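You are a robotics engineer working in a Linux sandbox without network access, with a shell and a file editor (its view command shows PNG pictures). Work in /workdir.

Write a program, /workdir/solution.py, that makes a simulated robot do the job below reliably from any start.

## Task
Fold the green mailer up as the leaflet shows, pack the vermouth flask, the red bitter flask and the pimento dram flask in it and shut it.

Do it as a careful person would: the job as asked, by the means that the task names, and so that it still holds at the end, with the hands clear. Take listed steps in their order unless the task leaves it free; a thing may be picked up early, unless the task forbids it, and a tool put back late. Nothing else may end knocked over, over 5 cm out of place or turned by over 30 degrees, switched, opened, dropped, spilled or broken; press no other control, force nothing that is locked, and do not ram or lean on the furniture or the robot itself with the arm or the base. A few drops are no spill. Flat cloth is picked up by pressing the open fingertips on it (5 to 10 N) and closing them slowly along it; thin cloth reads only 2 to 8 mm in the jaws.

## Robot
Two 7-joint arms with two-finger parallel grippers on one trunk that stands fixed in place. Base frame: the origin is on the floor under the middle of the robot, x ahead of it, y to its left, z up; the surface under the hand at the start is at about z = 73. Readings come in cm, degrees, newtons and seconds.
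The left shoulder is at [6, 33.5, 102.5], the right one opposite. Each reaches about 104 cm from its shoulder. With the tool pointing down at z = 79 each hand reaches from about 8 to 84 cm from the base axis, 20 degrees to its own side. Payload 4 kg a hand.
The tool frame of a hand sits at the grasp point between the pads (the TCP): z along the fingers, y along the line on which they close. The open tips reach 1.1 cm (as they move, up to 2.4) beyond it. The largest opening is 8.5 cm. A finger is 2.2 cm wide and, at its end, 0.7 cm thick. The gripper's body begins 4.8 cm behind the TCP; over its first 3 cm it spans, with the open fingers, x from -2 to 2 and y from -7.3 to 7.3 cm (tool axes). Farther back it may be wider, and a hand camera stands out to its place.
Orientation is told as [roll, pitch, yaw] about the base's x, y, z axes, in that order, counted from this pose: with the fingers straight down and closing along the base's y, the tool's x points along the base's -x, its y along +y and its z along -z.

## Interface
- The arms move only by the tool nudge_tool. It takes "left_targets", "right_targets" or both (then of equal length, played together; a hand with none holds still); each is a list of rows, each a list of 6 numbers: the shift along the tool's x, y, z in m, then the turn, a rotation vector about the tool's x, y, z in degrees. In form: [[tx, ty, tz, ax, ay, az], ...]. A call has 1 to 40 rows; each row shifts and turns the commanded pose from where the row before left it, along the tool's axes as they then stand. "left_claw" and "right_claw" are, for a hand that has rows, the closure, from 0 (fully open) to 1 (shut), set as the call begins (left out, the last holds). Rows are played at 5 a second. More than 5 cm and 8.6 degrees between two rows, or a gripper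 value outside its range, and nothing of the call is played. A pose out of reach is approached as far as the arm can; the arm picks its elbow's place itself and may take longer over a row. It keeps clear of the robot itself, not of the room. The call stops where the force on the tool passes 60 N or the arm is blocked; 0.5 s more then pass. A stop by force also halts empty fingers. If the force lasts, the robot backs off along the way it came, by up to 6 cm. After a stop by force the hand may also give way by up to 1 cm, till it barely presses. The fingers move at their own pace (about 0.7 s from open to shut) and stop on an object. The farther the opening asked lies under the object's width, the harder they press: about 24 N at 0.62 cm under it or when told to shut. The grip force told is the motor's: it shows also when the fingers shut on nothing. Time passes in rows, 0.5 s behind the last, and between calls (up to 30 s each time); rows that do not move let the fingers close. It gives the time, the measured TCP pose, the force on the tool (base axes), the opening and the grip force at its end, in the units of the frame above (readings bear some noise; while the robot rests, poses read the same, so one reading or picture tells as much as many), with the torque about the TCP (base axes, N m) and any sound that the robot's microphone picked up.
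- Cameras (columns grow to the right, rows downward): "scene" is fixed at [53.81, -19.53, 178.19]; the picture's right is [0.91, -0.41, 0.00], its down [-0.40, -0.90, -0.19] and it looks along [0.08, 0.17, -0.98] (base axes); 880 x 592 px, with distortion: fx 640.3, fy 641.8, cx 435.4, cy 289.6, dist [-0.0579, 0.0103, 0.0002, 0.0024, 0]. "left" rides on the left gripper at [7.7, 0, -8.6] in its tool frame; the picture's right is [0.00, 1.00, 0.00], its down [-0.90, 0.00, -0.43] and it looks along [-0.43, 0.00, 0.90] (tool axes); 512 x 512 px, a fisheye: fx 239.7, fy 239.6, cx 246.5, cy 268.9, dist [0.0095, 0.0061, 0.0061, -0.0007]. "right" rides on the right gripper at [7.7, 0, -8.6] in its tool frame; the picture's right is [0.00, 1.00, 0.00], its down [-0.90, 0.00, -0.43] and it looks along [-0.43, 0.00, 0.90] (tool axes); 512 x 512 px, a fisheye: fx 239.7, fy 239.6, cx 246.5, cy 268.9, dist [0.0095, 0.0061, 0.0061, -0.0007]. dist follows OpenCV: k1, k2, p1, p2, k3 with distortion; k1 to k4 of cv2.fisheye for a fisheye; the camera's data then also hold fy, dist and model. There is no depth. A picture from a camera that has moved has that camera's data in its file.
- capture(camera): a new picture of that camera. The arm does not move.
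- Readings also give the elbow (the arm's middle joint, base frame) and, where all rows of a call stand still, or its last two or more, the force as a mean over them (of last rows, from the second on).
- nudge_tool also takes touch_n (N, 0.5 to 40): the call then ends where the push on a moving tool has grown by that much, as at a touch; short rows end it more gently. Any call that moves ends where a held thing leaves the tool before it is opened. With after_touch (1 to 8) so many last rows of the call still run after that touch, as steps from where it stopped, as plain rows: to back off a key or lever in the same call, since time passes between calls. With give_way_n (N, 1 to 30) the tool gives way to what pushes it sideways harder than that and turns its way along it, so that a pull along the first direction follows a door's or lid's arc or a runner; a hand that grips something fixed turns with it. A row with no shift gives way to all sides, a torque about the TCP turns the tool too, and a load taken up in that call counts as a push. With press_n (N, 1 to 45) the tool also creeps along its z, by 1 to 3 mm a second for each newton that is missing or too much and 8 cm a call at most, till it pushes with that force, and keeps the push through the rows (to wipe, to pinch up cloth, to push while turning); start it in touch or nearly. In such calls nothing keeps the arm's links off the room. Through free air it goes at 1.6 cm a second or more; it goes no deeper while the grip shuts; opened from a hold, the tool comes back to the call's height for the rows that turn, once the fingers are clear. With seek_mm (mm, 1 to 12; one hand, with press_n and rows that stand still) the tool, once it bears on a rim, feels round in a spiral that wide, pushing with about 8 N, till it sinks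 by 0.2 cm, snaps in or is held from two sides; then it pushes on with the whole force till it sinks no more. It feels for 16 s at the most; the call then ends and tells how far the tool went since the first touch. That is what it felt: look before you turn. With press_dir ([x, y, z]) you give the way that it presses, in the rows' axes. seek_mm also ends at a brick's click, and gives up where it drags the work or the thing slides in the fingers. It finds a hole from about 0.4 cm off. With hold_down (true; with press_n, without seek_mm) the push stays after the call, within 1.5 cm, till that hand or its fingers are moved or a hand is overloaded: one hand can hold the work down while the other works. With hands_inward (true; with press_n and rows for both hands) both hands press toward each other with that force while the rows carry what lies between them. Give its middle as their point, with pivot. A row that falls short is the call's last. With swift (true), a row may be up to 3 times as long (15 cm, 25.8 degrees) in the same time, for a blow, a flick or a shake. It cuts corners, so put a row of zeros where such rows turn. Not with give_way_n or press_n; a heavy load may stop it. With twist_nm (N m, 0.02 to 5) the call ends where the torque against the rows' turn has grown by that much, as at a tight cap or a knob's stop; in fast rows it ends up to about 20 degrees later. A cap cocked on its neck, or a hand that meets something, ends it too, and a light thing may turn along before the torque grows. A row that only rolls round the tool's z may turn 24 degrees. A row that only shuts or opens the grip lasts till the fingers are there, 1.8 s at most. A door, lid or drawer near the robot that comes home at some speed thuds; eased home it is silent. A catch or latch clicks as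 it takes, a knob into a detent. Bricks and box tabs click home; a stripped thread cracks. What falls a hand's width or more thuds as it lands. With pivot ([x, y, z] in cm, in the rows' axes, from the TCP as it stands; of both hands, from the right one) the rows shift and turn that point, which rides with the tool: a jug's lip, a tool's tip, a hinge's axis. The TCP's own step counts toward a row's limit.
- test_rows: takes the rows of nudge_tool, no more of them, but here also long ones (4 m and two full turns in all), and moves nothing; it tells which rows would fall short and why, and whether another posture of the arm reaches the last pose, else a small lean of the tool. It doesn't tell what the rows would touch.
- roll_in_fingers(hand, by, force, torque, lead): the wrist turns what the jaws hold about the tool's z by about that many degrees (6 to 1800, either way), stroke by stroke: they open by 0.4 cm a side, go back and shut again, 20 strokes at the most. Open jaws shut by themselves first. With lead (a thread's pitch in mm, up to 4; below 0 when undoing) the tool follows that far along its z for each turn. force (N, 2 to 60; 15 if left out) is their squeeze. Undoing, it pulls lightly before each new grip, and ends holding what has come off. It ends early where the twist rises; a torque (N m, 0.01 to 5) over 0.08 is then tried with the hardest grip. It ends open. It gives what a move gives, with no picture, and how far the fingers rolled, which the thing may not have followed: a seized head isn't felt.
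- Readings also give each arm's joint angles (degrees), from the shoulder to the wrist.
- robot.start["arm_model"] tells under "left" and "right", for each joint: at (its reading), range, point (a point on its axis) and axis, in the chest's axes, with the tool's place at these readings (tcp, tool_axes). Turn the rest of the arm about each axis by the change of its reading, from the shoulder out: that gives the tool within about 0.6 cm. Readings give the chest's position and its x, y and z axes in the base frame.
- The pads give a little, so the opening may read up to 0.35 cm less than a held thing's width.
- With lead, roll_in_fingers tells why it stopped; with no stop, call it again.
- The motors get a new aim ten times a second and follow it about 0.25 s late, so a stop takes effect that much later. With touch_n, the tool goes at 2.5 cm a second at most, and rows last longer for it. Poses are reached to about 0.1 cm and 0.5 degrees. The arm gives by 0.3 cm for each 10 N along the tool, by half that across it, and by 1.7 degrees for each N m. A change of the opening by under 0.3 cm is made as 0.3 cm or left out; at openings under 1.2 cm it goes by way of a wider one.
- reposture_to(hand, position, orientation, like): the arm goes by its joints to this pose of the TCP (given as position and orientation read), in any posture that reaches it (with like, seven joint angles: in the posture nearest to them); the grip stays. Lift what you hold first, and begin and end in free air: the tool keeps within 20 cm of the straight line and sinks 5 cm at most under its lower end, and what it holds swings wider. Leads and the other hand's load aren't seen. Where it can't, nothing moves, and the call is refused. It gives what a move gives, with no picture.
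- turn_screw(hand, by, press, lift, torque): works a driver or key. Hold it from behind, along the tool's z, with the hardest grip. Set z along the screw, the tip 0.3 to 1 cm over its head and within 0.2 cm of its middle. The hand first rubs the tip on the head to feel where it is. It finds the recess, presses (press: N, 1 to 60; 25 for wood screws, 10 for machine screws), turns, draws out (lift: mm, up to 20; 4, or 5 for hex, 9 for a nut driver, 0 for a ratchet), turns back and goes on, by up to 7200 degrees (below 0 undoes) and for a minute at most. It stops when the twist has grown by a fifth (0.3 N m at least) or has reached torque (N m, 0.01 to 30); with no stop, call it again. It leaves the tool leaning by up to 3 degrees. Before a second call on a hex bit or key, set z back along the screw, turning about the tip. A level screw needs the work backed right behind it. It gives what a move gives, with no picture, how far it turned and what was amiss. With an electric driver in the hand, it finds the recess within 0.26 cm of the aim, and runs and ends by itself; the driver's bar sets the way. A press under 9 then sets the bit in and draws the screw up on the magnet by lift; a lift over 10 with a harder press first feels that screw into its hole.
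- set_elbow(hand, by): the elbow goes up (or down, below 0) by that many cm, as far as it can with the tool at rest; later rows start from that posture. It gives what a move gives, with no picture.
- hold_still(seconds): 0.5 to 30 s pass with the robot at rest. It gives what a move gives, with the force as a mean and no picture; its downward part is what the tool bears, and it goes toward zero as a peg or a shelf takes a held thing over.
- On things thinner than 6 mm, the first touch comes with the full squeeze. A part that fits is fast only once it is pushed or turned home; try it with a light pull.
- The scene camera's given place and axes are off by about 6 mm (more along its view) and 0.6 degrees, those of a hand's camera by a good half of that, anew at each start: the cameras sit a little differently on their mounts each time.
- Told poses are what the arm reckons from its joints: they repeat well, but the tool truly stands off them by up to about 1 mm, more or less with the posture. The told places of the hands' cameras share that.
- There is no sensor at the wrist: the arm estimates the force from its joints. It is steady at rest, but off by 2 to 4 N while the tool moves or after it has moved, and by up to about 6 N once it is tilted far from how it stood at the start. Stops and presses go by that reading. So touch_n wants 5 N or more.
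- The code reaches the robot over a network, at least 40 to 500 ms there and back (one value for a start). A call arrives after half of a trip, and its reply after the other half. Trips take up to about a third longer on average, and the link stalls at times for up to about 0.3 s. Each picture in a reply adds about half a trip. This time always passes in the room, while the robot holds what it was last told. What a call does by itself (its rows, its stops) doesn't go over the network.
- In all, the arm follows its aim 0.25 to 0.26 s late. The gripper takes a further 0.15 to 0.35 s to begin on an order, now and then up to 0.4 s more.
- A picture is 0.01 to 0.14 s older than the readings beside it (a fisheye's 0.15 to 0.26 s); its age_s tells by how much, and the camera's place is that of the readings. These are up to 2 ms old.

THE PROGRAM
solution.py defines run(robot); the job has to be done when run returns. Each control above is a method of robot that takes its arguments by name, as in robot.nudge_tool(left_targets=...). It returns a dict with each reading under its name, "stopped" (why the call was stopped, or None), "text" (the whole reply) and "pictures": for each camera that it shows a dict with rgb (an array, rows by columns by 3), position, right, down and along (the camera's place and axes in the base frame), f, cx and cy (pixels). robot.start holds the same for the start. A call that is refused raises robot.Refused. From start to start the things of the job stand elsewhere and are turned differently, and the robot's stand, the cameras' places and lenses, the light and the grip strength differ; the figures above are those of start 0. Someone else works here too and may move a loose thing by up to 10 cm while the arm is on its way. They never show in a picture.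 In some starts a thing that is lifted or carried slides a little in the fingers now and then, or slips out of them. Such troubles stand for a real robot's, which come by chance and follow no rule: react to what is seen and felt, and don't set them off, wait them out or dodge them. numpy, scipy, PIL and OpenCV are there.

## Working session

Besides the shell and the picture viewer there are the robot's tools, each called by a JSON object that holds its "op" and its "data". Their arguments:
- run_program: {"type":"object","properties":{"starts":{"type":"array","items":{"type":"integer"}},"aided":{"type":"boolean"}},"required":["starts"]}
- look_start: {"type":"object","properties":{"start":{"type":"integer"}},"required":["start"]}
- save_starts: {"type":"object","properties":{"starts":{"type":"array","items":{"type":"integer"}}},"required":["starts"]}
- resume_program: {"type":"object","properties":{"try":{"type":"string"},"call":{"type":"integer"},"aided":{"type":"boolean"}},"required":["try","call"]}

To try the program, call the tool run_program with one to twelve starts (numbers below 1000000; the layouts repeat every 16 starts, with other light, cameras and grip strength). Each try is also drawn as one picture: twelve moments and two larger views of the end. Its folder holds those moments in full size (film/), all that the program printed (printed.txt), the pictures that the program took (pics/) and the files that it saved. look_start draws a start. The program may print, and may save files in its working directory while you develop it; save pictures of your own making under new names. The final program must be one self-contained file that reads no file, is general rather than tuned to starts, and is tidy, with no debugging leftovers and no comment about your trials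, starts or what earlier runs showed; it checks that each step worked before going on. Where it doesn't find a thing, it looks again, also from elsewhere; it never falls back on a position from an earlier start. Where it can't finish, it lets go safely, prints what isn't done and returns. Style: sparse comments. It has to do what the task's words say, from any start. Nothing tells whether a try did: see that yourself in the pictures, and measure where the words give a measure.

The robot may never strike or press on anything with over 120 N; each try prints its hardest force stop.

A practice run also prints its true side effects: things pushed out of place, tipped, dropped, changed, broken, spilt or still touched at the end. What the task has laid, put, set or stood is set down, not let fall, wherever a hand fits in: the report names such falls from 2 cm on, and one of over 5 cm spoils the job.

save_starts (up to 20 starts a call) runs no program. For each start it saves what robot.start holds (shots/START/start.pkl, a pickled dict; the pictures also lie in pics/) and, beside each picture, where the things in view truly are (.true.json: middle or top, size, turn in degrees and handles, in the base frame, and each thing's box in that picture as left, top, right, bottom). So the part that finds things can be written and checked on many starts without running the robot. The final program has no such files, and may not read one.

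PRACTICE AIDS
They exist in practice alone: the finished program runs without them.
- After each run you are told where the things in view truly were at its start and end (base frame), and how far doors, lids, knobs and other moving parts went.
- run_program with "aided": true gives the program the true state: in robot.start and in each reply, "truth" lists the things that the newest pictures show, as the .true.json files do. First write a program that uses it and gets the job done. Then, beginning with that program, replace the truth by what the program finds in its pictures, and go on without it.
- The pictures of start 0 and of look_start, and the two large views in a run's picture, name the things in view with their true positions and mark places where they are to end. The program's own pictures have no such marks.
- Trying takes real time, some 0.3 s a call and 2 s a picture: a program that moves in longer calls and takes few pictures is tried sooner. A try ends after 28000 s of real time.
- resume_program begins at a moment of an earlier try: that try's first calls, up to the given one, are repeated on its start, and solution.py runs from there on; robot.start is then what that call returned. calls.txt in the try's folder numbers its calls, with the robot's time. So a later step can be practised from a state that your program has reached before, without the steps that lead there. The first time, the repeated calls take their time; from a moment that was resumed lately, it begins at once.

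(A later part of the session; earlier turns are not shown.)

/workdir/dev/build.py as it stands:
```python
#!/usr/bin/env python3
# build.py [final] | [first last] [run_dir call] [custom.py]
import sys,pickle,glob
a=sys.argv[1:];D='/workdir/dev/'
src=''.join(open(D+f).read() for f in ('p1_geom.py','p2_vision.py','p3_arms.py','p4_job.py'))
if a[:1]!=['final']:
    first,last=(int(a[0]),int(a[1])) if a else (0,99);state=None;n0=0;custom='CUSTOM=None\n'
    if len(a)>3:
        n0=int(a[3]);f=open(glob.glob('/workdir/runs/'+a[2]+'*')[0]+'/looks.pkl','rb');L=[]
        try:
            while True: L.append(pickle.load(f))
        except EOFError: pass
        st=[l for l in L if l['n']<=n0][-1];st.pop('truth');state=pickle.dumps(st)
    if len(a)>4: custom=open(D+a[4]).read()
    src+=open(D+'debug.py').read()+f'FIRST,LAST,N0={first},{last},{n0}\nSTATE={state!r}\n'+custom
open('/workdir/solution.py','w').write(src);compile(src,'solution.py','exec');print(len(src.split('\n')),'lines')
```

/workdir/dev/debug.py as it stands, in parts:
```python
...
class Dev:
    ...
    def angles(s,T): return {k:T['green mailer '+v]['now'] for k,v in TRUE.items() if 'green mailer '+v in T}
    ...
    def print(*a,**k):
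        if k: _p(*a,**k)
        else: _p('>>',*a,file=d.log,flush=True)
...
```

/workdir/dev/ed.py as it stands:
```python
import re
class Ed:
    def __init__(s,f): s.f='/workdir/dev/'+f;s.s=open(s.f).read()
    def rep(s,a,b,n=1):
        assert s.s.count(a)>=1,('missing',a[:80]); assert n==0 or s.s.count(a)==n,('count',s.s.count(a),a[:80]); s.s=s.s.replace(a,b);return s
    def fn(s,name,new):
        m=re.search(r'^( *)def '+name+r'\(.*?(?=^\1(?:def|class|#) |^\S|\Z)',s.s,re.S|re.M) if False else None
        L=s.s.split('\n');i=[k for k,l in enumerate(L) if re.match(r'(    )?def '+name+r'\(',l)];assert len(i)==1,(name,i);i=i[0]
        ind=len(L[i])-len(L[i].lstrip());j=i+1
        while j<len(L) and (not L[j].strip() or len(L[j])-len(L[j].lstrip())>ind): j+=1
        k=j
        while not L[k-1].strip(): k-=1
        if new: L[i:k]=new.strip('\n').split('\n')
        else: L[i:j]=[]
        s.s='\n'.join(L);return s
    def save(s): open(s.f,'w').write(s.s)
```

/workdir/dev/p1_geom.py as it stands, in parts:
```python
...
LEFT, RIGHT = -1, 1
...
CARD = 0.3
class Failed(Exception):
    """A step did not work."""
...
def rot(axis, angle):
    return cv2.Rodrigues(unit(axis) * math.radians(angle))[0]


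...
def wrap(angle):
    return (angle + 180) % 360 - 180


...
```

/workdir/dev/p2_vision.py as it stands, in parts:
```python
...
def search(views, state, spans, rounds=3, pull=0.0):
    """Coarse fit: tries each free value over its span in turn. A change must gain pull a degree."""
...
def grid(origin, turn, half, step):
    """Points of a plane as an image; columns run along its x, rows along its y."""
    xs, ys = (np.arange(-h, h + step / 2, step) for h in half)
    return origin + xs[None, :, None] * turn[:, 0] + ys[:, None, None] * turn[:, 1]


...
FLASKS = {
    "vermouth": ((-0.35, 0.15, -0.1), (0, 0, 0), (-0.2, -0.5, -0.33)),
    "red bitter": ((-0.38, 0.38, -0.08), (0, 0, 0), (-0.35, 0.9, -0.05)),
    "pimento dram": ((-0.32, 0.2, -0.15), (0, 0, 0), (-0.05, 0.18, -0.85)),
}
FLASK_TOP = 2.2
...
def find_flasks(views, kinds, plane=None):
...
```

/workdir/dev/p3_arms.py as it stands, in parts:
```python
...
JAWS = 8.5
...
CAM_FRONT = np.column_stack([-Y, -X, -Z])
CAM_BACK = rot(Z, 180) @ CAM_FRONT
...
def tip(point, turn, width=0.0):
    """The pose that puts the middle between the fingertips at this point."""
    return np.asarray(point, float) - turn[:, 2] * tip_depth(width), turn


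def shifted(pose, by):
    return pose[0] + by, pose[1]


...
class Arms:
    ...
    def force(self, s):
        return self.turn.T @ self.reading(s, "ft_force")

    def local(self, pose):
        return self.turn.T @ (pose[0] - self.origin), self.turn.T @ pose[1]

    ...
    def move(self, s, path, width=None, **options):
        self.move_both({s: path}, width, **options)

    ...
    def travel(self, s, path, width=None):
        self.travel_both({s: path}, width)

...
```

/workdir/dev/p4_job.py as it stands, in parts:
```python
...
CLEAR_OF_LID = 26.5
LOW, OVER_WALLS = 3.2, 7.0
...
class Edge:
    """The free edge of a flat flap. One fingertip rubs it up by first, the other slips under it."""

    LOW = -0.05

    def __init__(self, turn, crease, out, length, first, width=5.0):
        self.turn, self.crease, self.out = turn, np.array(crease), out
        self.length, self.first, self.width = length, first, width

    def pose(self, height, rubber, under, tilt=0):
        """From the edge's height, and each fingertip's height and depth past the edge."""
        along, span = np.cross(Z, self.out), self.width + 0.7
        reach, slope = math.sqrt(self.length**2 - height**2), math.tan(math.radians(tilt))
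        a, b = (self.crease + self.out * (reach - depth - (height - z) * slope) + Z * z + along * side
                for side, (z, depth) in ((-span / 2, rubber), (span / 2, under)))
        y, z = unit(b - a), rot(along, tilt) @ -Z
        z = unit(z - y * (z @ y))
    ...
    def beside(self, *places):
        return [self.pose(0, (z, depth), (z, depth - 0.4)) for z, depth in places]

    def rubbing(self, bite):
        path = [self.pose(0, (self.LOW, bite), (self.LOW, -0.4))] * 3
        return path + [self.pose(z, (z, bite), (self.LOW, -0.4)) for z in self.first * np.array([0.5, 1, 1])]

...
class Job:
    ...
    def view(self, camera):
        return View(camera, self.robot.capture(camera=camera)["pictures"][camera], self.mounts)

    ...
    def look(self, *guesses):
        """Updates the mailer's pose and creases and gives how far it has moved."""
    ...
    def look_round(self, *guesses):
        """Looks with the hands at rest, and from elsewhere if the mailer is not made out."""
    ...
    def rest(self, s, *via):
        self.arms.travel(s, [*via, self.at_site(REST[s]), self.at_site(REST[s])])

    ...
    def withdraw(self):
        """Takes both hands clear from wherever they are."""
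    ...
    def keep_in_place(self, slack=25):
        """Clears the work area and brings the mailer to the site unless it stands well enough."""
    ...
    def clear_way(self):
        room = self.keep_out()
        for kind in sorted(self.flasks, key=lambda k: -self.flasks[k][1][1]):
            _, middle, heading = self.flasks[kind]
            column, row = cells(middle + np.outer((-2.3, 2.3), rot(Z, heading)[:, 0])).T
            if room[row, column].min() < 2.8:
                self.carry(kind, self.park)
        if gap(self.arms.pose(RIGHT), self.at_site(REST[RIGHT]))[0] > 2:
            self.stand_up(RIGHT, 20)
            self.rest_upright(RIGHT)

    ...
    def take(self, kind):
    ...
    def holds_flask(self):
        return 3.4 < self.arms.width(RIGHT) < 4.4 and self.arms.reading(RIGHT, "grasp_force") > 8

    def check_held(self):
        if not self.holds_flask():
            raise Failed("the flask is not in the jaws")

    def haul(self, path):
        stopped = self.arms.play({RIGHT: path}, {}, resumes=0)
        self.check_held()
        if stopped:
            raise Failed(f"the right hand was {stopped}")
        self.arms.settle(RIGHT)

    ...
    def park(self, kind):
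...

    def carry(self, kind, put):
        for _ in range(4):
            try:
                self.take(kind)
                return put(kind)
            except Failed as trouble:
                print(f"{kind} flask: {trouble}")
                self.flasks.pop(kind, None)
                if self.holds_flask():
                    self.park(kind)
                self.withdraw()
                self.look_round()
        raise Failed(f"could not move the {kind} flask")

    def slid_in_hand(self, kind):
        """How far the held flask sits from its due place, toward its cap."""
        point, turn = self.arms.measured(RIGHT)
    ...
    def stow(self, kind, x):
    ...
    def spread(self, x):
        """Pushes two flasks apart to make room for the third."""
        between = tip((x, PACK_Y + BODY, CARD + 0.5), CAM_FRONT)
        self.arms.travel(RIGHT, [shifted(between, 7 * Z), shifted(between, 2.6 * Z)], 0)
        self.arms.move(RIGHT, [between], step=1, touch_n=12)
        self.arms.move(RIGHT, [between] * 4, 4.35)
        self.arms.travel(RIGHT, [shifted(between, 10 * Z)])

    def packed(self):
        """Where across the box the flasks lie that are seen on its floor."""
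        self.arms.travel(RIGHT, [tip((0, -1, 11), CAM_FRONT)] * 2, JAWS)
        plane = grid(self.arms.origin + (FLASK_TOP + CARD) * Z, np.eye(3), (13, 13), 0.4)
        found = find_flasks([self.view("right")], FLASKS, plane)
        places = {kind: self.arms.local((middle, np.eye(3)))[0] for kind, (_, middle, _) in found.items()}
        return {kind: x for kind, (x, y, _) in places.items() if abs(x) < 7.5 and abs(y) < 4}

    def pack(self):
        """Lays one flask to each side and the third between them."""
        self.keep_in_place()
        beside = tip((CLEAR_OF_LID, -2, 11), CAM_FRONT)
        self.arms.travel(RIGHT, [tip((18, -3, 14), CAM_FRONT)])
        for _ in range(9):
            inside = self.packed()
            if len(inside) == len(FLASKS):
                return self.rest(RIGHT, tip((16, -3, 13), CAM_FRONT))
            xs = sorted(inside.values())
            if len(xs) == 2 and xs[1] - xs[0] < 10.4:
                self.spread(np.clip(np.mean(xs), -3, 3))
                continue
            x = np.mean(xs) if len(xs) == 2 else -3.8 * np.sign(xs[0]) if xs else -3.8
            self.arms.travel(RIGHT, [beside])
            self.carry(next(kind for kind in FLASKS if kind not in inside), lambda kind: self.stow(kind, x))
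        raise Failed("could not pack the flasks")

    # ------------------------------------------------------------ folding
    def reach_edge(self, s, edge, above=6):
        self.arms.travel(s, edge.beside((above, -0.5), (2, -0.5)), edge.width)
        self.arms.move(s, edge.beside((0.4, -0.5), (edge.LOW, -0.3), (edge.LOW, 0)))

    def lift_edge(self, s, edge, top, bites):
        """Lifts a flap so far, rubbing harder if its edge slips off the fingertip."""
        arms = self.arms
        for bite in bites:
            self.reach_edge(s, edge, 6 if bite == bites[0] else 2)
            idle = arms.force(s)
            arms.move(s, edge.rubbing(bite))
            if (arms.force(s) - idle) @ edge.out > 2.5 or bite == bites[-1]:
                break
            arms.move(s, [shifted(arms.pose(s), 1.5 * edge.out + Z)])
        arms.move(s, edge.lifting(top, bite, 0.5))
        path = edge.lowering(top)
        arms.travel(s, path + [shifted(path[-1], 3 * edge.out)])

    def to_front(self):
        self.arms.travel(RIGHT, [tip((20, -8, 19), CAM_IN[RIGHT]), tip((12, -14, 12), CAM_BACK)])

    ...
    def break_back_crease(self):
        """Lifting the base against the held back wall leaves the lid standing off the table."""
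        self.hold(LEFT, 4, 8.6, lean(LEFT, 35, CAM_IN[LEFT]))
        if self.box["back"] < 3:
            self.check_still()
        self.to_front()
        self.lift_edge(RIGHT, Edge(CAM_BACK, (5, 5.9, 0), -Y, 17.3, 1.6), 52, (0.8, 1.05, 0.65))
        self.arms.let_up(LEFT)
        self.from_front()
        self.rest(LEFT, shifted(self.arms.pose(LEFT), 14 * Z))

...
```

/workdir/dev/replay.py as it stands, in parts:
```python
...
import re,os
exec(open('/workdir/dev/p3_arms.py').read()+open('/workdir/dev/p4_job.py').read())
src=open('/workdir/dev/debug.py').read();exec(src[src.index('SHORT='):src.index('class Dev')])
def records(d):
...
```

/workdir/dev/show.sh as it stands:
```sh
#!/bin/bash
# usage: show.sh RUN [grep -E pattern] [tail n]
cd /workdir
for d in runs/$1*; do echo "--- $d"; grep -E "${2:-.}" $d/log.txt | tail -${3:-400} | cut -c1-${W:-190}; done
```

```bash
cd /workdir; grep -n "out of reach" runs/051_start30/log.txt | cut -c1-420; grep -E "^## (look|calib|survey)" runs/051_start30/log.txt | cut -c1-150; echo; sed -n '/==== step 1 /,/==== step 2/p' runs/051_start28/log.txt | cut -c1-150 | head -22; sed -n '/==== step 6 /,/==== step 7/p' runs/051_start16/log.txt | cut -c1-150
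```

```text
332:405 enter_tuck:1422 r 0.9,-4.3,10.0 f0,-4,4 w3.2 | L=68 T=117 lw=96  [-73, 85, -85, 124, 56, 52, 143] [94, 50, 41, 90, 173, -37, -153] right hand out of reach, approached as far as the arm can: row 9 (row 9: the arm would meet the robot's body; short by 0.6 cm and 3.0 degrees)
## survey n=0 t=0 sup 0.99 err 0.14,-0.33,-0.4 
## look n=11 t=35 sup 0.99 err 0.12,-0.33,-0.4 
## look n=29 t=71 sup 0.98 err 0.17,-0.32,-0.4 
## look n=37 t=81 sup 0.99 err 0.07,-0.25,-0.7 
## look n=41 t=85 sup 0.98 err 0.12,-0.26,-0.7 
## look n=49 t=94 sup 0.99 err 0.10,-0.28,0.0 
## look n=53 t=97 sup 0.98 err 0.14,-0.28,0.1 
## look n=61 t=106 sup 0.99 err 0.09,-0.33,-0.1 
## calibrate n=71 t=121 sup 0.99 err -0.06,-0.19,-0.0 
## look n=76 t=128 sup 0.98 err -0.07,-0.21,-0.1 
## look n=90 t=163 sup 0.92 err -0.07,-0.18,0.1 B 17/17
## look n=100 t=194 sup 0.98 err -0.12,-0.06,-0.0 B 78/?
## look n=106 t=200 sup 0.96 err -0.13,-0.11,0.1 
## look n=114 t=216 sup 0.93 err -0.04,-0.11,-0.3 F 16/17
## look n=124 t=242 sup 0.98 err -0.03,-0.15,-0.2 F 77/?
## look n=130 t=251 sup 0.97 err -0.13,-0.09,-0.2 
## look n=145 t=291 sup 0.97 err -0.07,-0.12,-0.2 F 70/? B 67/? lfe 91/92 lbe 95/92
## look n=151 t=300 sup 0.93 err -0.06,-0.14,-0.3 
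## look n=166 t=339 sup 0.97 err -0.15,-0.11,-0.2 F 69/? B 64/? rfe 89/95 rbe 97/93
## look n=172 t=348 sup 0.91 err -0.14,-0.14,-0.3 rfe 89/95 rbe 97/93
## look n=187 t=379 sup 0.98 err -0.15,-0.07,-0.3 rfe 89/95 ro 45/44
## look n=199 t=394 sup 0.86 err -0.12,-0.09,-0.2 F 87/89 B 85/86
## look n=216 t=417 sup 0.86 err 0.01,-0.10,-0.1 B 87/? rbe 97/90 ro 87/90 rt 90/82 ri 90/97
## look n=227 t=434 sup 0.91 err -0.01,-0.15,-0.2 B 87/? rbe 97/90 ro 89/90 rt 90/93 ri 90/86
## look n=233 t=443 sup 0.90 err -0.10,-0.10,-0.3 
## look n=248 t=475 sup 0.89 err -0.05,-0.22,-0.1 lo 45/45
## look n=254 t=484 sup 0.83 err -0.02,-0.21,-0.3 
## look n=271 t=506 sup 0.71 err -0.13,-0.13,-0.1 B 87/89 lbe 95/90 lo 91/90 lt 90/81 li 90/98
## look n=281 t=523 sup 0.87 err -0.04,-0.17,-0.2 B 88/? lbe 95/90 lo 88/90 lt 90/93 li 90/86
## look n=296 t=556 sup 0.85 err 0.01,-0.04,-0.5 
## look n=314 t=582 sup 0.86 err 0.00,-0.03,-0.5 
## look n=338 t=627 sup 0.85 err 0.00,-0.05,-0.5 
## look n=351 t=645 sup 0.82 err 0.02,-0.11,-0.4 
## look n=360 t=665 sup 0.88 err 0.01,-0.21,-0.0 lw 92/93
## look n=365 t=670 sup 0.84 err -0.03,-0.24,-0.0 
## look n=377 t=698 sup 0.85 err 0.03,-0.24,-0.1 T 59/69
## look n=382 t=703 sup 0.79 err 0.01,-0.26,-0.2 T 59/69
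## look n=391 t=724 sup 0.82 err 0.01,-0.20,-0.2 T 59/69 rw 91/93
## look n=396 t=728 sup 0.83 err 0.03,-0.22,-0.3 T 59/69
## look n=410 t=753 sup 0.91 err -0.11,-0.12,-0.4 L 72/68 T 113/116
## look n=419 t=768 sup 0.91 err -0.12,-0.17,0.2 L 117/91 T 88/88

==== step 1 from call 81 [-84, 76, -102, 113, 37, 63, 163] [-49, 43, -82, 131, 30, 10, 138]
82 hold:873 l 2.7,8.6,3.4 f-0,-0,0 w0.0 |  
83 hold:874 l 2.7,8.6,2.8 f-5,-8,36 w0.0 |  
## look n=86 t=130 sup 0.98 err -0.12,-0.08,0.6 
87 to_front:1164 r 12.0,-14.0,14.5 f-0,-1,0 w0.0 |  
88 reach_edge:1146 r 4.9,-13.3,4.2 f1,-1,-0 w5.0 |  
89 reach_edge:1147 r 4.9,-12.8,2.2 f0,-2,1 w5.0 |  
90 lift_edge:1155 r 5.3,-12.4,2.9 f-0,1,-1 w5.0 |  
91 lift_edge:1158 r 5.3,-13.9,3.9 f-1,1,-1 w5.0 |  
92 reach_edge:1146 r 4.9,-13.3,4.2 f1,-1,-1 w5.0 |  
93 reach_edge:1147 r 4.9,-12.8,2.1 f-2,-2,1 w5.0 |  
94 lift_edge:1155 r 5.3,-12.3,2.9 f1,-2,1 w5.0 |  
95 lift_edge:1158 r 5.3,-13.8,3.9 f1,1,-1 w5.0 |  
96 reach_edge:1146 r 4.9,-13.3,4.2 f1,-1,1 w5.0 |  
97 reach_edge:1147 r 4.9,-12.8,2.1 f1,-3,2 w5.0 |  
98 lift_edge:1155 r 5.4,-12.7,2.8 f-1,-6,2 w5.0 | F=1 B=4 
99 lift_edge:1159 r 4.9,-5.9,13.7 f-0,-3,0 w5.0 | F=6 B=48 lo=3 ro=3 box(44.8,12.7,77.6 y-91 t48) 
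100 lift_edge:1161 r 5.1,-14.9,5.5 f-0,-1,0 w5.0 | F=1 B=17 box(43.0,12.8,74.9 y-91 t17) 
101 break_back_crease:1176 l 2.6,8.9,2.8 f-1,-0,14 w0.0 |  
102 from_front:1167 r 21.5,-1.6,22.7 f-1,-0,-1 w5.0 |  
103 break_back_crease:1178 l -21.8,-3.0,22.1 f1,-0,1 w0.0 |  
104 hold:873 l -10.3,-4.2,3.0 f0,-0,-0 w0.0 | B=16 box(42.6,12.8,73.3 y-91 t1) 
==== step 6 from call 243 [-55, 78, -98, 91, 41, 66, 165] [-58, 53, -83, 124, 42, 20, 135]
244 pin_base:886 r 5.5,-1.9,15.0 f-1,-0,1 w0.0 |  
245 hold:873 r 3.3,-1.0,3.2 f-2,2,1 w0.0 |  
246 hold:874 r 3.3,-1.0,2.8 f7,-5,35 w0.0 |  
## look n=249 t=452 sup 0.95 err 0.16,0.09,0.1 
250 lift_side:1279 l -23.0,-0.1,16.3 f1,-1,2 w5.6 |  
251 reach_edge:1146 l -23.4,0.0,3.9 f-0,-2,1 w5.6 |  
252 reach_edge:1147 l -23.1,0.1,2.0 f-2,0,5 w5.6 |  
253 lift_edge:1155 l -23.1,-0.2,2.5 f-3,1,2 w5.6 | lo=4 lt=3 li=3 
254 lift_edge:1158 l -24.1,-0.2,3.4 f1,0,-1 w5.6 | lo=0 
255 reach_edge:1146 l -23.4,0.1,3.9 f-1,-2,2 w5.6 |  
256 reach_edge:1147 l -23.1,0.1,2.0 f-2,-1,5 w5.6 |  
257 lift_edge:1155 l -23.2,-0.1,2.5 f-5,3,3 w5.6 | lo=4 
258 lift_edge:1159 l -16.0,-0.1,11.1 f-0,0,-0 w5.6 | lo=58 lt=9 li=8 
259 lift_edge:1161 l -25.4,0.0,3.7 f2,-1,1 w5.6 | lo=25 lt=1 li=1 
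260 raise_side:1271 l -24.7,0.1,3.6 f1,-0,0 w0.0 |  
261 raise_side:1272 l -11.9,-0.1,11.3 f-0,0,-1 w0.0 | lo=86 lt=6 li=6 
262 lift_side:1282 |  
263 lift_side:1283 l -19.3,-1.3,22.6 f4,-0,-0 w0.0 | lo=44 
264 unpin:881 r 3.3,-1.0,2.8 f2,-1,17 w0.0 |  
265 unpin:882 r 23.8,-4.4,21.8 f-1,2,-0 w0.0 | lt=1 li=1 
## look n=268 t=489 sup 0.97 err 0.17,0.04,0.2 lo 45/44
269 pin_base:886 r 5.4,-2.0,15.0 f-0,2,0 w0.0 |  
270 hold:873 r 3.4,-1.1,3.3 f-2,1,0 w0.0 |  
271 hold:874 r 3.5,-1.0,2.8 f8,-8,35 w0.0 |  
## look n=274 t=498 sup 0.94 err 0.07,-0.00,0.0 
275 raise_side:1271 l -23.7,-0.0,5.7 f1,1,0 w0.0 |  
276 raise_side:1272 l -14.1,-0.0,11.2 f0,-1,0 w0.0 | lo=77 
277 roll_side:1309 l -13.5,-0.0,9.4 f-0,-0,0 w5.2 | lo=86 lt=4 
278 roll_side:1317 l -8.6,-0.0,6.8 f2,-3,2 w5.3 | lo=89 lt=72 li=13 
279 roll_side:1318 l -9.6,-0.1,7.5 f2,-3,4 w3.1 | li=8 
280 roll_side:1319 l -8.6,-0.0,6.7 f-0,-2,5 w3.1 | lt=99 li=15 
281 snap_tabs:1328 l -8.8,-0.1,3.5 f4,-1,0 w3.1 | li=57 
282 snap_tabs:1330 l -9.7,-0.1,3.8 f-0,1,-6 w0.9 g33 | lt=71 li=110 
283 snap_tabs:1333 l -9.7,-0.1,3.8 f-3,-4,15 w0.9 g33 |  
284 snap_tabs:1333 l -9.7,-0.1,3.8 f-4,-8,27 w0.9 g34 |  
285 snap_tabs:1333 l -9.6,-0.1,3.8 f-5,-11,35 w0.9 g34 |  
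286 snap_tabs:1335 l -9.3,0.0,3.7 f-2,-0,2 w1.8 | lt=75 li=104 
287 snap_tabs:1330 l -9.7,0.0,3.7 f-2,2,-8 w0.9 g34 |  
288 snap_tabs:1333 l -9.7,0.0,3.7 f-4,-3,13 w0.9 g34 |  
289 snap_tabs:1333 l -9.7,0.0,3.7 f-6,-8,24 w0.9 g34 |  
290 snap_tabs:1333 l -9.7,0.0,3.7 f-7,-11,33 w0.9 g34 |  
291 snap_tabs:1335 l -9.3,-0.1,3.6 f-4,1,2 w1.8 | lt=78 li=101 
292 snap_tabs:1330 l -9.7,-0.0,3.6 f-3,-0,-2 w0.9 g34 |  
293 snap_tabs:1333 l -9.7,-0.1,3.6 f-4,-6,13 w0.9 g34 |  
294 snap_tabs:1333 l -9.7,-0.1,3.6 f-7,-9,23 w0.9 g34 |  
295 snap_tabs:1333 l -9.7,-0.1,3.6 f-6,-10,33 w0.9 g33 | B=88 box(54.2,6.5,73.1 y-96 t0)  heard: click, click
296 snap_tabs:1335 l -9.3,-0.1,3.5 f-5,-1,-1 w1.8 | B=89 
297 snap_tabs:1339 l -9.9,-0.1,2.7 f0,-1,2 w8.5 |  
298 snap_tabs:1340 l -10.0,-0.0,11.7 f2,-3,-0 w8.5 |  
## look n=301 t=530 sup 0.93 err 0.10,0.09,-0.2 B 87/89 lbe 94/90 lo 89/90 lt 52/80 li 64/99
302 snap_tabs:1344 l -9.3,-0.1,8.8 f0,0,3 w0.0 |  
303 snap_tabs:1345 l -9.2,-0.0,8.0 f-1,-9,35 w0.0 | lt=94 li=87 
304 snap_tabs:1346 |  
305 snap_tabs:1347 l -9.2,-0.0,8.1 f1,-4,15 w0.0 |  
306 finish_side:1358 l -19.3,-1.5,21.9 f1,1,-0 w0.0 |  
307 unpin:881 r 3.7,-1.0,2.8 f1,-2,18 w0.0 |  
308 unpin:882 r 24.0,-4.5,21.8 f-1,1,-1 w0.0 |  
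## look n=311 t=546 sup 0.96 err 0.14,0.00,-0.0 B 88/? lbe 94/90 lo 89/90 lt 52/92 li 64/87
==== step 7 from call 311 [-55, 77, -95, 91, 40, 65, 166] [-58, 55, -86, 124, 50, 23, 126]
```

```bash
cd /workdir; for d in runs/046* runs/051*; do python3 - $d <<'EOF'
import sys,re
d=sys.argv[1];t=open(d+'/log.txt').read();S=re.split(r'==== step ',t);o=d[-11:]
for s in S[1:]:
    k=int(s.split()[0])
    if k in(5,6):
        L=[l for l in s.split('\n') if ' snap_tabs:' in l]
        g=[l for l in L if ' w0.9' in l or ' w1.0' in l or ' w1.1' in l];c=[i for i,l in enumerate(g) if 'click' in l]
        o+=' | side%d rows %d click@%s %s'%(k,len(g),c,re.search(r'f\S+',g[c[0]][14:]).group(0) if c else [l[:70] for l in L if 'click' in l])
    if k in(1,5,6): o+=' rubs%d'%(s.count('reach_edge')//2)
print(o)
EOF
done
cat > dev/c1.py <<'EOF'
def CUSTOM(job):
    a=job.arms;s=RIGHT
    job.to_front()
    for low in (-0.05,-0.18,-0.35):
      for bite in (0.5,0.65,0.8,1.0):
        e=Edge(CAM_BACK, (5, 5.9, 0), -Y, 17.3, 1.6);L=e.LOW
        a.travel(s, e.beside((2, -0.5)), e.width)
        a.move(s, [e.pose(0,(z,d),(max(z,L),d-0.4)) for z,d in((0.4, -0.5), (low, -0.3), (low, 0))])
        f0=a.force(s)
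        a.move(s,[e.pose(0, (low, bite), (L, -0.4))] * 3+e.rubbing(bite)[3:])
        print('variant',low,bite,'B',round(job.robot.angles(job.robot.T)['back'],1),'df %.1f'%(f0-a.force(s))[1],'fz0 %.1f'%f0[2])
        a.move(s,[shifted(a.pose(s),1.5*e.out+Z)])
      job.look()
EOF
dev/build.py 99 99 051_start28 86 c1.py
```

```text
/046_start1 rubs0 | side5 rows 12 click@[] ['216 snap_tabs:1275 r 10.0,-0.1,2.9 f-1,0,1 w8.5 | rt=80 ri=99  heard: '] rubs0 | side6 rows 4 click@[3] f-9,-7,51 rubs0
046_start10 rubs0 | side5 rows 12 click@[] ['215 snap_tabs:1271 r 9.3,0.0,3.6 f-2,-1,0 w1.7 |   heard: click, click'] rubs0 | side6 rows 4 click@[3] f-9,-8,45 rubs0
046_start11 rubs0 | side5 rows 4 click@[3] f11,-4,30 rubs0 | side6 rows 2 click@[1] f-3,-5,26 rubs0
046_start12 rubs0 | side5 rows 12 click@[] ['226 snap_tabs:1281 r 9.3,0.1,8.1 f9,-6,35 w0.0 | rt=94 ri=86  heard: c'] rubs0 | side6 rows 4 click@[3] f-7,-9,43 rubs0
046_start13 rubs0 | side5 rows 4 click@[3] f12,-10,34 rubs0 | side6 rows 3 click@[2] f-7,-5,32 rubs0
046_start15 rubs0
/046_start2 rubs0 | side5 rows 4 click@[3] f12,-8,33 rubs0 | side6 rows 3 click@[2] f-5,-6,34 rubs0
/046_start3 rubs0
/046_start4 rubs0 | side5 rows 9 click@[8] f1,1,-5 rubs0 | side6 rows 4 click@[3] f-9,-7,51 rubs0
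/046_start5 rubs0 | side5 rows 4 click@[3] f9,-6,37 rubs0 | side6 rows 3 click@[2] f-4,-4,38 rubs0
/046_start6 rubs0 | side5 rows 3 click@[2] f10,-8,25 rubs0 | side6 rows 3 click@[2] f-7,-1,26 rubs0
/046_start7 rubs0 | side5 rows 12 click@[] ['226 snap_tabs:1281 r 9.3,0.0,8.1 f7,-7,36 w0.0 | rt=94 ri=86  heard: c'] rubs0 | side6 rows 4 click@[3] f-7,-8,42 rubs0
051_start16 rubs2 | side5 rows 12 click@[] ['234 snap_tabs:1345 r 9.3,-0.1,8.1 f5,-5,35 w0.0 | rt=94 ri=86  heard: '] rubs1 | side6 rows 12 click@[11] f-6,-10,33 rubs2
051_start19 rubs1 | side5 rows 3 click@[2] f8,-4,23 rubs1 | side6 rows 2 click@[1] f-4,-5,20 rubs1
051_start20 rubs1 | side5 rows 12 click@[] ['254 snap_tabs:1345 r 9.3,0.1,8.1 f9,-6,34 w0.0 | rt=94 ri=86  heard: c'] rubs2 | side6 rows 3 click@[2] f-7,-5,40 rubs1
051_start21 rubs1 | side5 rows 12 click@[11] f9,-8,31 rubs1 | side6 rows 4 click@[3] f-7,-5,43 rubs1
051_start23 rubs1 | side5 rows 4 click@[3] f14,-9,35 rubs1 | side6 rows 3 click@[2] f-7,-4,32 rubs1
051_start24 rubs1 | side5 rows 12 click@[] ['238 snap_tabs:1345 r 9.3,-0.0,8.2 f9,-6,34 w0.0 | rt=94 ri=86  heard: '] rubs1 | side6 rows 4 click@[3] f-9,-8,42 rubs1
051_start25 rubs1 | side5 rows 3 click@[2] f9,-6,29 rubs1 | side6 rows 2 click@[1] f-5,-3,24 rubs1
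051_start26 rubs1 | side5 rows 12 click@[11] f11,-7,37 rubs1 | side6 rows 4 click@[3] f-9,-5,43 rubs1
051_start27 rubs1 | side5 rows 5 click@[4] f10,-8,31 rubs1 | side6 rows 3 click@[2] f-8,-8,31 rubs1
051_start28 rubs3 | side5 rows 4 click@[3] f12,-11,41 rubs1 | side6 rows 4 click@[3] f-7,-7,43 rubs1
051_start30 rubs1 | side5 rows 4 click@[3] f10,-8,34 rubs1 | side6 rows 3 click@[2] f-7,-4,33 rubs1
051_start31 rubs1 | side5 rows 4 click@[3] f8,-5,34 rubs2 | side6 rows 3 click@[2] f-6,-5,31 rubs1
1617 lines
```

{"op": "resume_program", "data": {"try": "051_start28", "call": 86, "aided": true}}

```text
start 28: the program ran to its end; ended at 204 s after 58 calls; force stops 0; side effects: kit box back is still touched; picture: runs/052_start28/film.png
truly, at the start (base frame, cm): green mailer middle [43.6, 14.4, 73.2], turned -122.0 degrees; vermouth flask middle [40.2, -19.8, 74.1], turned 145.0 degrees; green mailer inside top [44.0, 14.2, 73.3], turned -122.0 degrees; red bitter flask middle [53.8, -7.1, 74.4], turned -6.0 degrees; pimento dram flask middle [53.4, -20.1, 74.1], turned 127.0 degrees; green mailer left back ear middle [57.2, 20.2, 73.2], turned to -0.0 degrees (shut 90.0, open 0.0); green mailer back wall middle [51.0, 9.9, 73.2], turned to -0.0 degrees (shut 90.0, open 0.0); green mailer left outer wall middle [50.3, 25.2, 73.2], turned to 0.0 degrees (shut 90.0, open 0.0); green mailer left wall top middle [51.9, 27.8, 73.2], turned to 0.0 degrees (shut 90.0, open 0.0); green mailer left lid wing middle [64.0, 14.4, 73.2], turned to -0.0 degrees (shut 90.0, open 0.0); green mailer lid middle [58.2, 5.4, 73.2], turned to -0.0 degrees (shut 90.0, open 0.0); green mailer left inner wall middle [53.5, 30.3, 73.2], turned to 0.0 degrees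 (shut 90.0, open 0.0); green mailer right lid wing middle [52.7, -3.8, 73.1], turned to -0.0 degrees (shut 90.0, open 0.0); green mailer left front ear middle [42.8, 29.2, 73.1], turned to 0.0 degrees (shut 90.0, open 0.0); green mailer front wall middle [36.3, 19.0, 73.2], turned to 0.0 degrees (shut 90.0, open 0.0); green mailer right back ear middle [44.5, -0.3, 73.2], turned to -0.0 degrees (shut 90.0, open 0.0)
truly, at the end (base frame, cm): green mailer middle [42.8, 12.7, 73.2], turned -91.0 degrees; vermouth flask middle [39.1, -21.0, 74.1], turned -90.0 degrees; green mailer inside top [43.2, 12.7, 73.3], turned -91.0 degrees; red bitter flask middle [62.2, -11.0, 74.1], turned -90.0 degrees; pimento dram flask middle [53.4, -20.1, 74.1], turned 127.0 degrees; green mailer back wall middle [51.4, 12.6, 73.1], turned to -0.0 degrees (shut 90.0, open 0.0); green mailer front wall middle [34.1, 12.9, 73.2], turned to 1.2 degrees (shut 90.0, open 0.0); green mailer lid middle [59.9, 12.4, 73.1], turned to 0.0 degrees (shut 90.0, open 0.0); green mailer right front ear middle [34.0, 0.8, 73.2], turned to -0.0 degrees (shut 90.0, open 0.0); green mailer right back ear middle [51.1, 0.5, 73.2], turned to 0.2 degrees (shut 90.0, open 0.0); green mailer right lid wing middle [59.9, 1.7, 73.2], turned to 0.1 degrees (shut 90.0, open 0.0); green mailer right outer wall middle [42.5, 0.1, 73.2], turned to 0.7 degrees (shut 90.0, open 0.0); green mailer left back ear middle [51.5, 24.7, 73.2], turned to 0.1 degrees (shut 90.0, open 0.0); green mailer right wall top middle [42.5, -3.0, 73.2], turned to -0.1 degrees (shut 90.0, open 0.0); green mailer left lid wing middle [60.3, 23.1, 73.2], turned to 0.1 degrees (shut 90.0, open 0.0); green mailer tuck flap middle [68.0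, 12.3, 73.2], turned to -0.0 degrees (shut 90.0, open 0.0)
truly, parts that move: green mailer left back ear turns from 90 (shut) to 0 (open) degrees: -0 at the start, -0 to 0.1 on the way, 0.1 at the end; green mailer back wall turns from 90 (shut) to 0 (open) degrees: -0 at the start, -0 to 5.2 on the way, -0 at the end; green mailer left outer wall turns from 90 (shut) to 0 (open) degrees: 0 at the start, 0 to 0 on the way, 0 at the end; green mailer left wall top turns from 90 (shut) to 0 (open) degrees: 0 at the start, -0.1 to 0 on the way, -0 at the end; green mailer left lid wing turns from 90 (shut) to 0 (open) degrees: -0 at the start, -0 to 0.1 on the way, 0.1 at the end; green mailer lid turns from 90 (shut) to 0 (open) degrees: -0 at the start, -0 to -0 on the way, 0 at the end; green mailer left inner wall turns from 90 (shut) to 0 (open) degrees: 0 at the start, 0 to 0.1 on the way, 0 at the end; green mailer right lid wing turns from 90 (shut) to 0 (open) degrees: -0 at the start, -0 to 0.1 on the way, 0.1 at the end
```

```bash
cd /workdir; dev/show.sh 052 '>>|##'; dev/build.py 99 99 046_start3 88 c1.py
```

```text
--- runs/052_start28
>> variant -0.05 0.5 B -0.0 df -0.8 fz0 3.1
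>> variant -0.05 0.65 B 5.1 df 3.2 fz0 1.6
>> variant -0.05 0.8 B 5.1 df 5.9 fz0 3.7
>> variant -0.05 1.0 B 5.2 df 6.2 fz0 3.1
## look n=106 t=160 sup 0.94 err -0.22,-0.04,-0.3 
>> variant -0.18 0.5 B 0.1 df -2.3 fz0 6.0
>> variant -0.18 0.65 B -0.0 df -1.8 fz0 4.0
>> variant -0.18 0.8 B 4.6 df 4.6 fz0 5.6
>> variant -0.18 1.0 B 5.2 df 5.3 fz0 4.9
## look n=125 t=182 sup 0.95 err -0.20,-0.11,-0.0 
>> variant -0.35 0.5 B 0.1 df -3.8 fz0 6.3
>> variant -0.35 0.65 B -0.0 df -3.3 fz0 7.7
>> variant -0.35 0.8 B 5.1 df 1.4 fz0 6.6
>> variant -0.35 1.0 B 5.2 df 4.2 fz0 5.4
## look n=144 t=203 sup 0.94 err -0.21,-0.06,0.1 
1617 lines
```

{"op": "resume_program", "data": {"try": "046_start3", "call": 88, "aided": true}}

```text
start 3: the program ran to its end; ended at 223 s after 58 calls; force stops 0; side effects: kit box back is still touched; picture: runs/053_start3/film.png
truly, at the start (base frame, cm): green mailer middle [36.9, 20.9, 73.1], turned -112.0 degrees; vermouth flask middle [43.8, -6.4, 74.1], turned 133.0 degrees; green mailer inside top [37.3, 20.7, 73.3], turned -112.0 degrees; red bitter flask middle [46.8, -18.0, 74.1], turned 126.0 degrees; pimento dram flask middle [59.6, -9.4, 74.1], turned -52.0 degrees; green mailer left back ear middle [49.3, 29.0, 73.1], turned to 0.0 degrees (shut 90.0, open 0.0); green mailer left lid wing middle [57.0, 24.5, 73.1], turned to 0.0 degrees (shut 90.0, open 0.0); green mailer left inner wall middle [43.8, 38.3, 73.1], turned to 0.0 degrees (shut 90.0, open 0.0); green mailer left wall top middle [42.7, 35.5, 73.1], turned to 0.0 degrees (shut 90.0, open 0.0); green mailer left outer wall middle [41.6, 32.6, 73.1], turned to -0.0 degrees (shut 90.0, open 0.0); green mailer lid middle [52.9, 14.6, 73.1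], turned to -0.0 degrees (shut 90.0, open 0.0); green mailer back wall middle [45.0, 17.7, 73.1], turned to -0.0 degrees (shut 90.0, open 0.0); green mailer right lid wing middle [49.1, 4.6, 73.1], turned to 0.0 degrees (shut 90.0, open 0.0); green mailer left front ear middle [33.5, 35.3, 73.1], turned to -0.0 degrees (shut 90.0, open 0.0); green mailer tuck flap middle [60.4, 11.6, 73.1], turned to -0.0 degrees (shut 90.0, open 0.0); green mailer right back ear middle [40.4, 6.5, 73.1], turned to 0.0 degrees (shut 90.0, open 0.0)
truly, at the end (base frame, cm): green mailer middle [39.4, 17.9, 73.2], turned -90.0 degrees; vermouth flask middle [33.1, -16.0, 74.1], turned -92.0 degrees; green mailer inside top [39.8, 17.9, 73.3], turned -90.0 degrees; red bitter flask middle [46.8, -18.0, 74.1], turned 126.0 degrees; pimento dram flask middle [59.6, -9.4, 74.1], turned -52.0 degrees; green mailer back wall middle [48.1, 17.9, 73.1], turned to -0.0 degrees (shut 90.0, open 0.0); green mailer front wall middle [30.8, 17.9, 73.2], turned to 1.2 degrees (shut 90.0, open 0.0); green mailer right front ear middle [30.9, 5.8, 73.2], turned to -0.0 degrees (shut 90.0, open 0.0); green mailer lid middle [56.6, 17.9, 73.1], turned to 0.0 degrees (shut 90.0, open 0.0); green mailer right back ear middle [47.9, 5.8, 73.2], turned to 0.2 degrees (shut 90.0, open 0.0); green mailer right lid wing middle [56.7, 7.1, 73.2], turned to 0.1 degrees (shut 90.0, open 0.0); green mailer right outer wall middle [39.4, 5.3, 73.2], turned to 0.7 degrees (shut 90.0, open 0.0); green mailer left back ear middle [48.0, 30.0, 73.2], turned to 0.1 degrees (shut 90.0, open 0.0); green mailer right wall top middle [39.4, 2.2, 73.2], turned to -0.0 degrees (shut 90.0, open 0.0); green mailer left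 lid wing middle [56.7, 28.6, 73.2], turned to 0.1 degrees (shut 90.0, open 0.0); green mailer tuck flap middle [64.7, 17.8, 73.2], turned to -0.0 degrees (shut 90.0, open 0.0)
truly, parts that move: green mailer left back ear turns from 90 (shut) to 0 (open) degrees: 0 at the start, 0 to 0.1 on the way, 0.1 at the end; green mailer left lid wing turns from 90 (shut) to 0 (open) degrees: 0 at the start, 0 to 0.1 on the way, 0.1 at the end; green mailer left inner wall turns from 90 (shut) to 0 (open) degrees: 0 at the start, 0 to 0.1 on the way, 0.1 at the end; green mailer left wall top turns from 90 (shut) to 0 (open) degrees: 0 at the start, -0.1 to 0 on the way, -0.1 at the end; green mailer left outer wall turns from 90 (shut) to 0 (open) degrees: -0 at the start, -0 to -0 on the way, 0 at the end; green mailer lid turns from 90 (shut) to 0 (open) degrees: -0 at the start, -0 to -0 on the way, 0 at the end; green mailer back wall turns from 90 (shut) to 0 (open) degrees: -0 at the start, -0 to 5.3 on the way, -0 at the end; green mailer right lid wing turns from 90 (shut) to 0 (open) degrees: 0 at the start, 0 to 0.1 on the way, 0.1 at the end
```

```bash
cd /workdir; dev/show.sh 053 '>>|##'
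```

```text
--- runs/053_start3
>> variant -0.05 0.5 B -0.0 df -0.4 fz0 3.9
>> variant -0.05 0.65 B 5.2 df 5.5 fz0 4.9
>> variant -0.05 0.8 B 5.3 df 4.9 fz0 5.6
>> variant -0.05 1.0 B 5.3 df 5.6 fz0 5.1
## look n=108 t=173 sup 0.97 err -0.14,-0.14,-0.2 
>> variant -0.18 0.5 B -0.0 df -1.8 fz0 6.5
>> variant -0.18 0.65 B 4.4 df 2.2 fz0 6.8
>> variant -0.18 0.8 B 5.3 df 3.7 fz0 6.0
>> variant -0.18 1.0 B 5.3 df 5.0 fz0 6.3
## look n=127 t=198 sup 0.97 err -0.19,-0.09,-0.0 
>> variant -0.35 0.5 B -0.0 df -3.7 fz0 7.9
>> variant -0.35 0.65 B -0.0 df -3.0 fz0 7.7
>> variant -0.35 0.8 B 5.2 df 3.1 fz0 8.6
>> variant -0.35 1.0 B 5.2 df 5.1 fz0 7.7
## look n=146 t=222 sup 0.97 err -0.15,-0.10,0.1 
```

```bash
cd /workdir; grep -n -B7 -A3 "not in the jaws" runs/051_start23/log.txt | cut -c1-150; cat > dev/flk.py <<'EOF'
from replay import *
for d in sorted(sum((glob.glob('/workdir/runs/'+a+'*') for a in sys.argv[1:]),[])):
    L=records(d);W=[l for l in L if any('left wing' in g for g in l['guesses'])]
    if not W: continue
    T=W[0]['all'];m=T['green mailer'];o=d[-11:]
    for k,t in T.items():
        if 'flask' in k:
            p=rot(Z,m['yaw']).T@(np.array(t['centre'])-m['centre']);o+='  %s %.1f,%.1f,%.1f y%.0f'%(k[0],*p,wrap(t['yaw']-m['yaw']))
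    print(o)
EOF
cd dev; python3 flk.py 046 051
```

```text
11-## look n=11 t=20 sup 0.98 err -0.20,0.08,0.4 
12-12 stand_up:819 r 25.2,-6.6,22.7 f0,-1,1 w8.5 |  
13-13 take:1006 r 32.7,3.1,13.1 f0,-1,0 w6.7 |  
14-14 take:1006 r 32.8,3.1,10.1 f1,-2,0 w6.7 |  
15-16 take:1016 r 32.4,3.4,5.2 f1,-0,0 w6.7 | P(42.5,-8.2,74.1 y-17 t0) 
16-17 take:1017 r 32.4,3.4,2.9 f-1,-2,1 w6.6 |  
17-18 take:1018 r 32.4,3.4,2.9 f-0,-2,1 w0.0 |  
18:>> pimento dram flask: the flask is not in the jaws
19-19 withdraw:835 r 32.4,3.4,10.0 f0,-1,1 w0.0 |  
20-20 withdraw:839 r 32.4,3.3,25.0 f0,-1,0 w0.0 |  
21-21 rest_upright:823 r 23.3,-7.7,24.2 f0,-0,0 w0.0 |  
/046_start1  v -5.8,0.1,1.3 y2  r 5.9,0.1,1.3 y-1  p 0.0,0.2,1.3 y2
046_start10  v -5.8,0.3,1.3 y1  r 5.9,-0.0,1.3 y-1  p 0.0,0.1,1.3 y1
046_start11  v -5.3,-0.0,1.3 y2  r 6.2,0.3,1.3 y-1  p 0.5,0.2,1.3 y0
046_start12  v -5.6,0.1,1.3 y1  r 6.0,0.1,1.3 y-1  p 0.2,0.1,1.3 y0
046_start13  v -6.2,0.2,1.3 y1  r 5.4,0.2,1.3 y-1  p -0.4,0.2,1.3 y0
/046_start2  v -5.8,0.1,1.3 y1  r 5.5,0.4,1.3 y0  p -0.4,0.5,1.3 y0
/046_start4  v -6.1,0.4,1.3 y0  r 5.6,0.2,1.3 y-1  p -0.3,0.2,1.3 y0
/046_start5  v -5.5,0.3,1.3 y1  r 5.6,0.1,1.3 y-1  p 0.0,0.2,1.3 y-1
/046_start6  v -5.7,-0.0,1.3 y2  r 5.9,-0.1,1.3 y-1  p 0.1,0.1,1.3 y0
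/046_start7  v -6.1,0.2,1.3 y1  r 5.5,0.4,1.3 y-1  p -0.3,0.2,1.3 y1
051_start16  v -5.6,0.2,1.3 y1  r 5.7,0.1,1.3 y-1  p -0.0,0.1,1.3 y0
051_start19  v -5.7,-0.0,1.3 y1  r 5.9,-0.0,1.3 y-2  p 0.1,0.1,1.3 y0
051_start20  v -5.5,0.2,1.3 y1  r 5.9,0.1,1.3 y-1  p 0.2,0.3,1.3 y1
051_start21  v -5.6,0.2,1.3 y1  r 6.0,0.2,1.3 y-1  p 0.1,0.1,1.3 y0
051_start23  v -6.0,0.2,1.3 y2  r 5.6,0.1,1.3 y-1  p -0.2,0.4,1.3 y1
051_start24  v -5.1,0.6,1.3 y-1  r 6.4,0.5,1.3 y0  p 0.6,0.2,1.3 y0
051_start25  v -5.7,0.4,1.3 y1  r 6.0,-0.0,1.3 y-1  p 0.2,0.3,1.3 y-2
051_start26  v -5.4,0.3,1.3 y0  r 5.9,0.3,1.3 y-1  p 0.2,0.2,1.3 y2
051_start27  v -5.4,0.4,1.3 y1  r 5.9,0.2,1.3 y-1  p 0.3,0.3,1.3 y1
051_start28  v -5.8,0.2,1.3 y1  r 5.9,0.2,1.3 y-1  p 0.1,0.2,1.3 y0
051_start30  v -5.5,0.2,1.3 y0  r 6.1,0.2,1.3 y-2  p 0.3,0.2,1.3 y-1
051_start31  v -5.4,0.2,1.3 y1  r 5.8,0.4,1.3 y-1  p 0.2,0.4,1.3 y0
```

```bash
cd /workdir/dev; cat > /tmp/e.py <<'EOF'
import sys; sys.path.insert(0,'/workdir/dev')
from ed import Ed
e=Ed('p4_job.py')
e.fn('carry','''
    def carry(self, kind, put):
        """Takes a flask and puts it somewhere, and tells whether that has worked."""
        try:
            self.take(kind)
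            put(kind)
            return True
        except Failed as trouble:
            print(f"{kind} flask: {trouble}")
        self.flasks.pop(kind, None)
        if self.holds_flask():
            self.park(kind)
        self.withdraw()
        self.look_round()
        return False
''')
e.rep('''            if room[row, column].min() < 2.8:
                self.carry(kind, self.park)
''','''            if room[row, column].min() < 2.8 and not any(self.carry(kind, self.park) for _ in range(4)):
                raise Failed(f"the {kind} flask is in the way")
''')
e.fn('packed','''
    def packed(self):
        """Where across the box the flasks lie that are on its floor and leave room for the rest."""
        arms = self.arms
        if arms.pose(RIGHT)[0][0] > 15:
            arms.travel(RIGHT, [tip((18, -3, 14), CAM_FRONT)])
        arms.travel(RIGHT, [tip((0, -1, 11), CAM_FRONT)] * 2, JAWS)
        plane = grid(arms.origin + (FLASK_TOP + CARD) * Z, np.eye(3), (13, 13), 0.4)
        inside = {}
        for kind, (_, middle, heading) in find_flasks([self.view("right")], FLASKS, plane).items():
            x, y, _ = arms.local((middle, np.eye(3)))[0]
            if abs(x) < 7.5 and abs(y) < 4:
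                inside[kind] = x, abs(wrap(heading - self.box["yaw"] - 90))
        return {kind: x for kind, (x, skew) in inside.items() if skew < 15 or len(inside) == len(FLASKS)}
''')
e.fn('pack','''
    def pack(self):
        """Lays one flask to each side and the third between them."""
        self.keep_in_place()
        for _ in range(14):
            inside = self.packed()
            if len(inside) == len(FLASKS):
                self.flasks.clear()
                return self.rest(RIGHT, tip((16, -3, 13), CAM_FRONT))
            xs = sorted(inside.values())
            if len(xs) == 2 and xs[1] - xs[0] < 10.4:
                self.spread(np.clip(np.mean(xs), -3, 3))
                continue
            x = np.mean(xs) if len(xs) == 2 else -3.8 * np.sign(xs[0]) if xs else -3.8
            self.arms.travel(RIGHT, [tip((CLEAR_OF_LID, -2, 11), CAM_FRONT)])
            self.carry(next(kind for kind in FLASKS if kind not in inside), lambda kind: self.stow(kind, x))
        raise Failed("the flasks are not all in the box")
''')
e.rep('''    LOW = -0.05

    def __init__(self, turn, crease, out, length, first, width=5.0):
        self.turn, self.crease, self.out = turn, np.array(crease), out
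        self.length, self.first, self.width = length, first, width
''','''    def __init__(self, turn, crease, out, length, first, width=5.0, low=-0.05):
        self.turn, self.crease, self.out = turn, np.array(crease), out
        self.length, self.first, self.width, self.low = length, first, width, low
''')
e.rep('self.LOW','self.low',0).rep('edge.LOW','edge.low',0)
e.rep("@ edge.out > 2.5 or","@ edge.out > 1.5 or")
e.rep('''        self.lift_edge(RIGHT, Edge(CAM_BACK, (5, 5.9, 0), -Y, 17.3, 1.6), 52, (0.8, 1.05, 0.65))
''','''        edge = Edge(CAM_BACK, (5, 5.9, 0), -Y, 17.3, 1.6, low=-0.15)
        self.lift_edge(RIGHT, edge, 52, (0.85, 1.05, 0.7, 0.9))
''')
e.save()
EOF
python3 /tmp/e.py; cat > c1.py <<'EOF'
def CUSTOM(job):
    a=job.arms;haul=job.haul;n=[0];job.look()
    job.box.update({f'{s} {k}':v for s in('left','right') for k,v in(('top',90),('inner',90),('front ear',90),('back ear',90))})
    def h(path):
        if len(path)==5 and abs(path[-1][0][0])<6:
            n[0]+=1;p=None
            if n[0]==1: p=path[:4]+[(path[4][0]+1.5*Z,rot(Z,30)@path[4][1])]
            if n[0]==3: p=path[:1]
            if n[0]==5: p=path[:4]+[shifted(path[4],2*Z)]
            if p:
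                print('INJECT drop',n[0]);haul(p);a.move(RIGHT,[a.pose(RIGHT)]*2,4.6);a.move(RIGHT,[a.pose(RIGHT)]*3,0);job.check_held()
        haul(path)
    job.haul=h
EOF
cd ..; grep "==== step 7" runs/051_start27/log.txt
```

```text
==== step 7 from call 276 [-83, 79, -104, 114, 41, 64, 158] [-47, 52, -87, 128, 56, 19, 117]
```

```bash
cd /workdir; dev/build.py 7 8 051_start27 276 c1.py
```

```text
1622 lines
```

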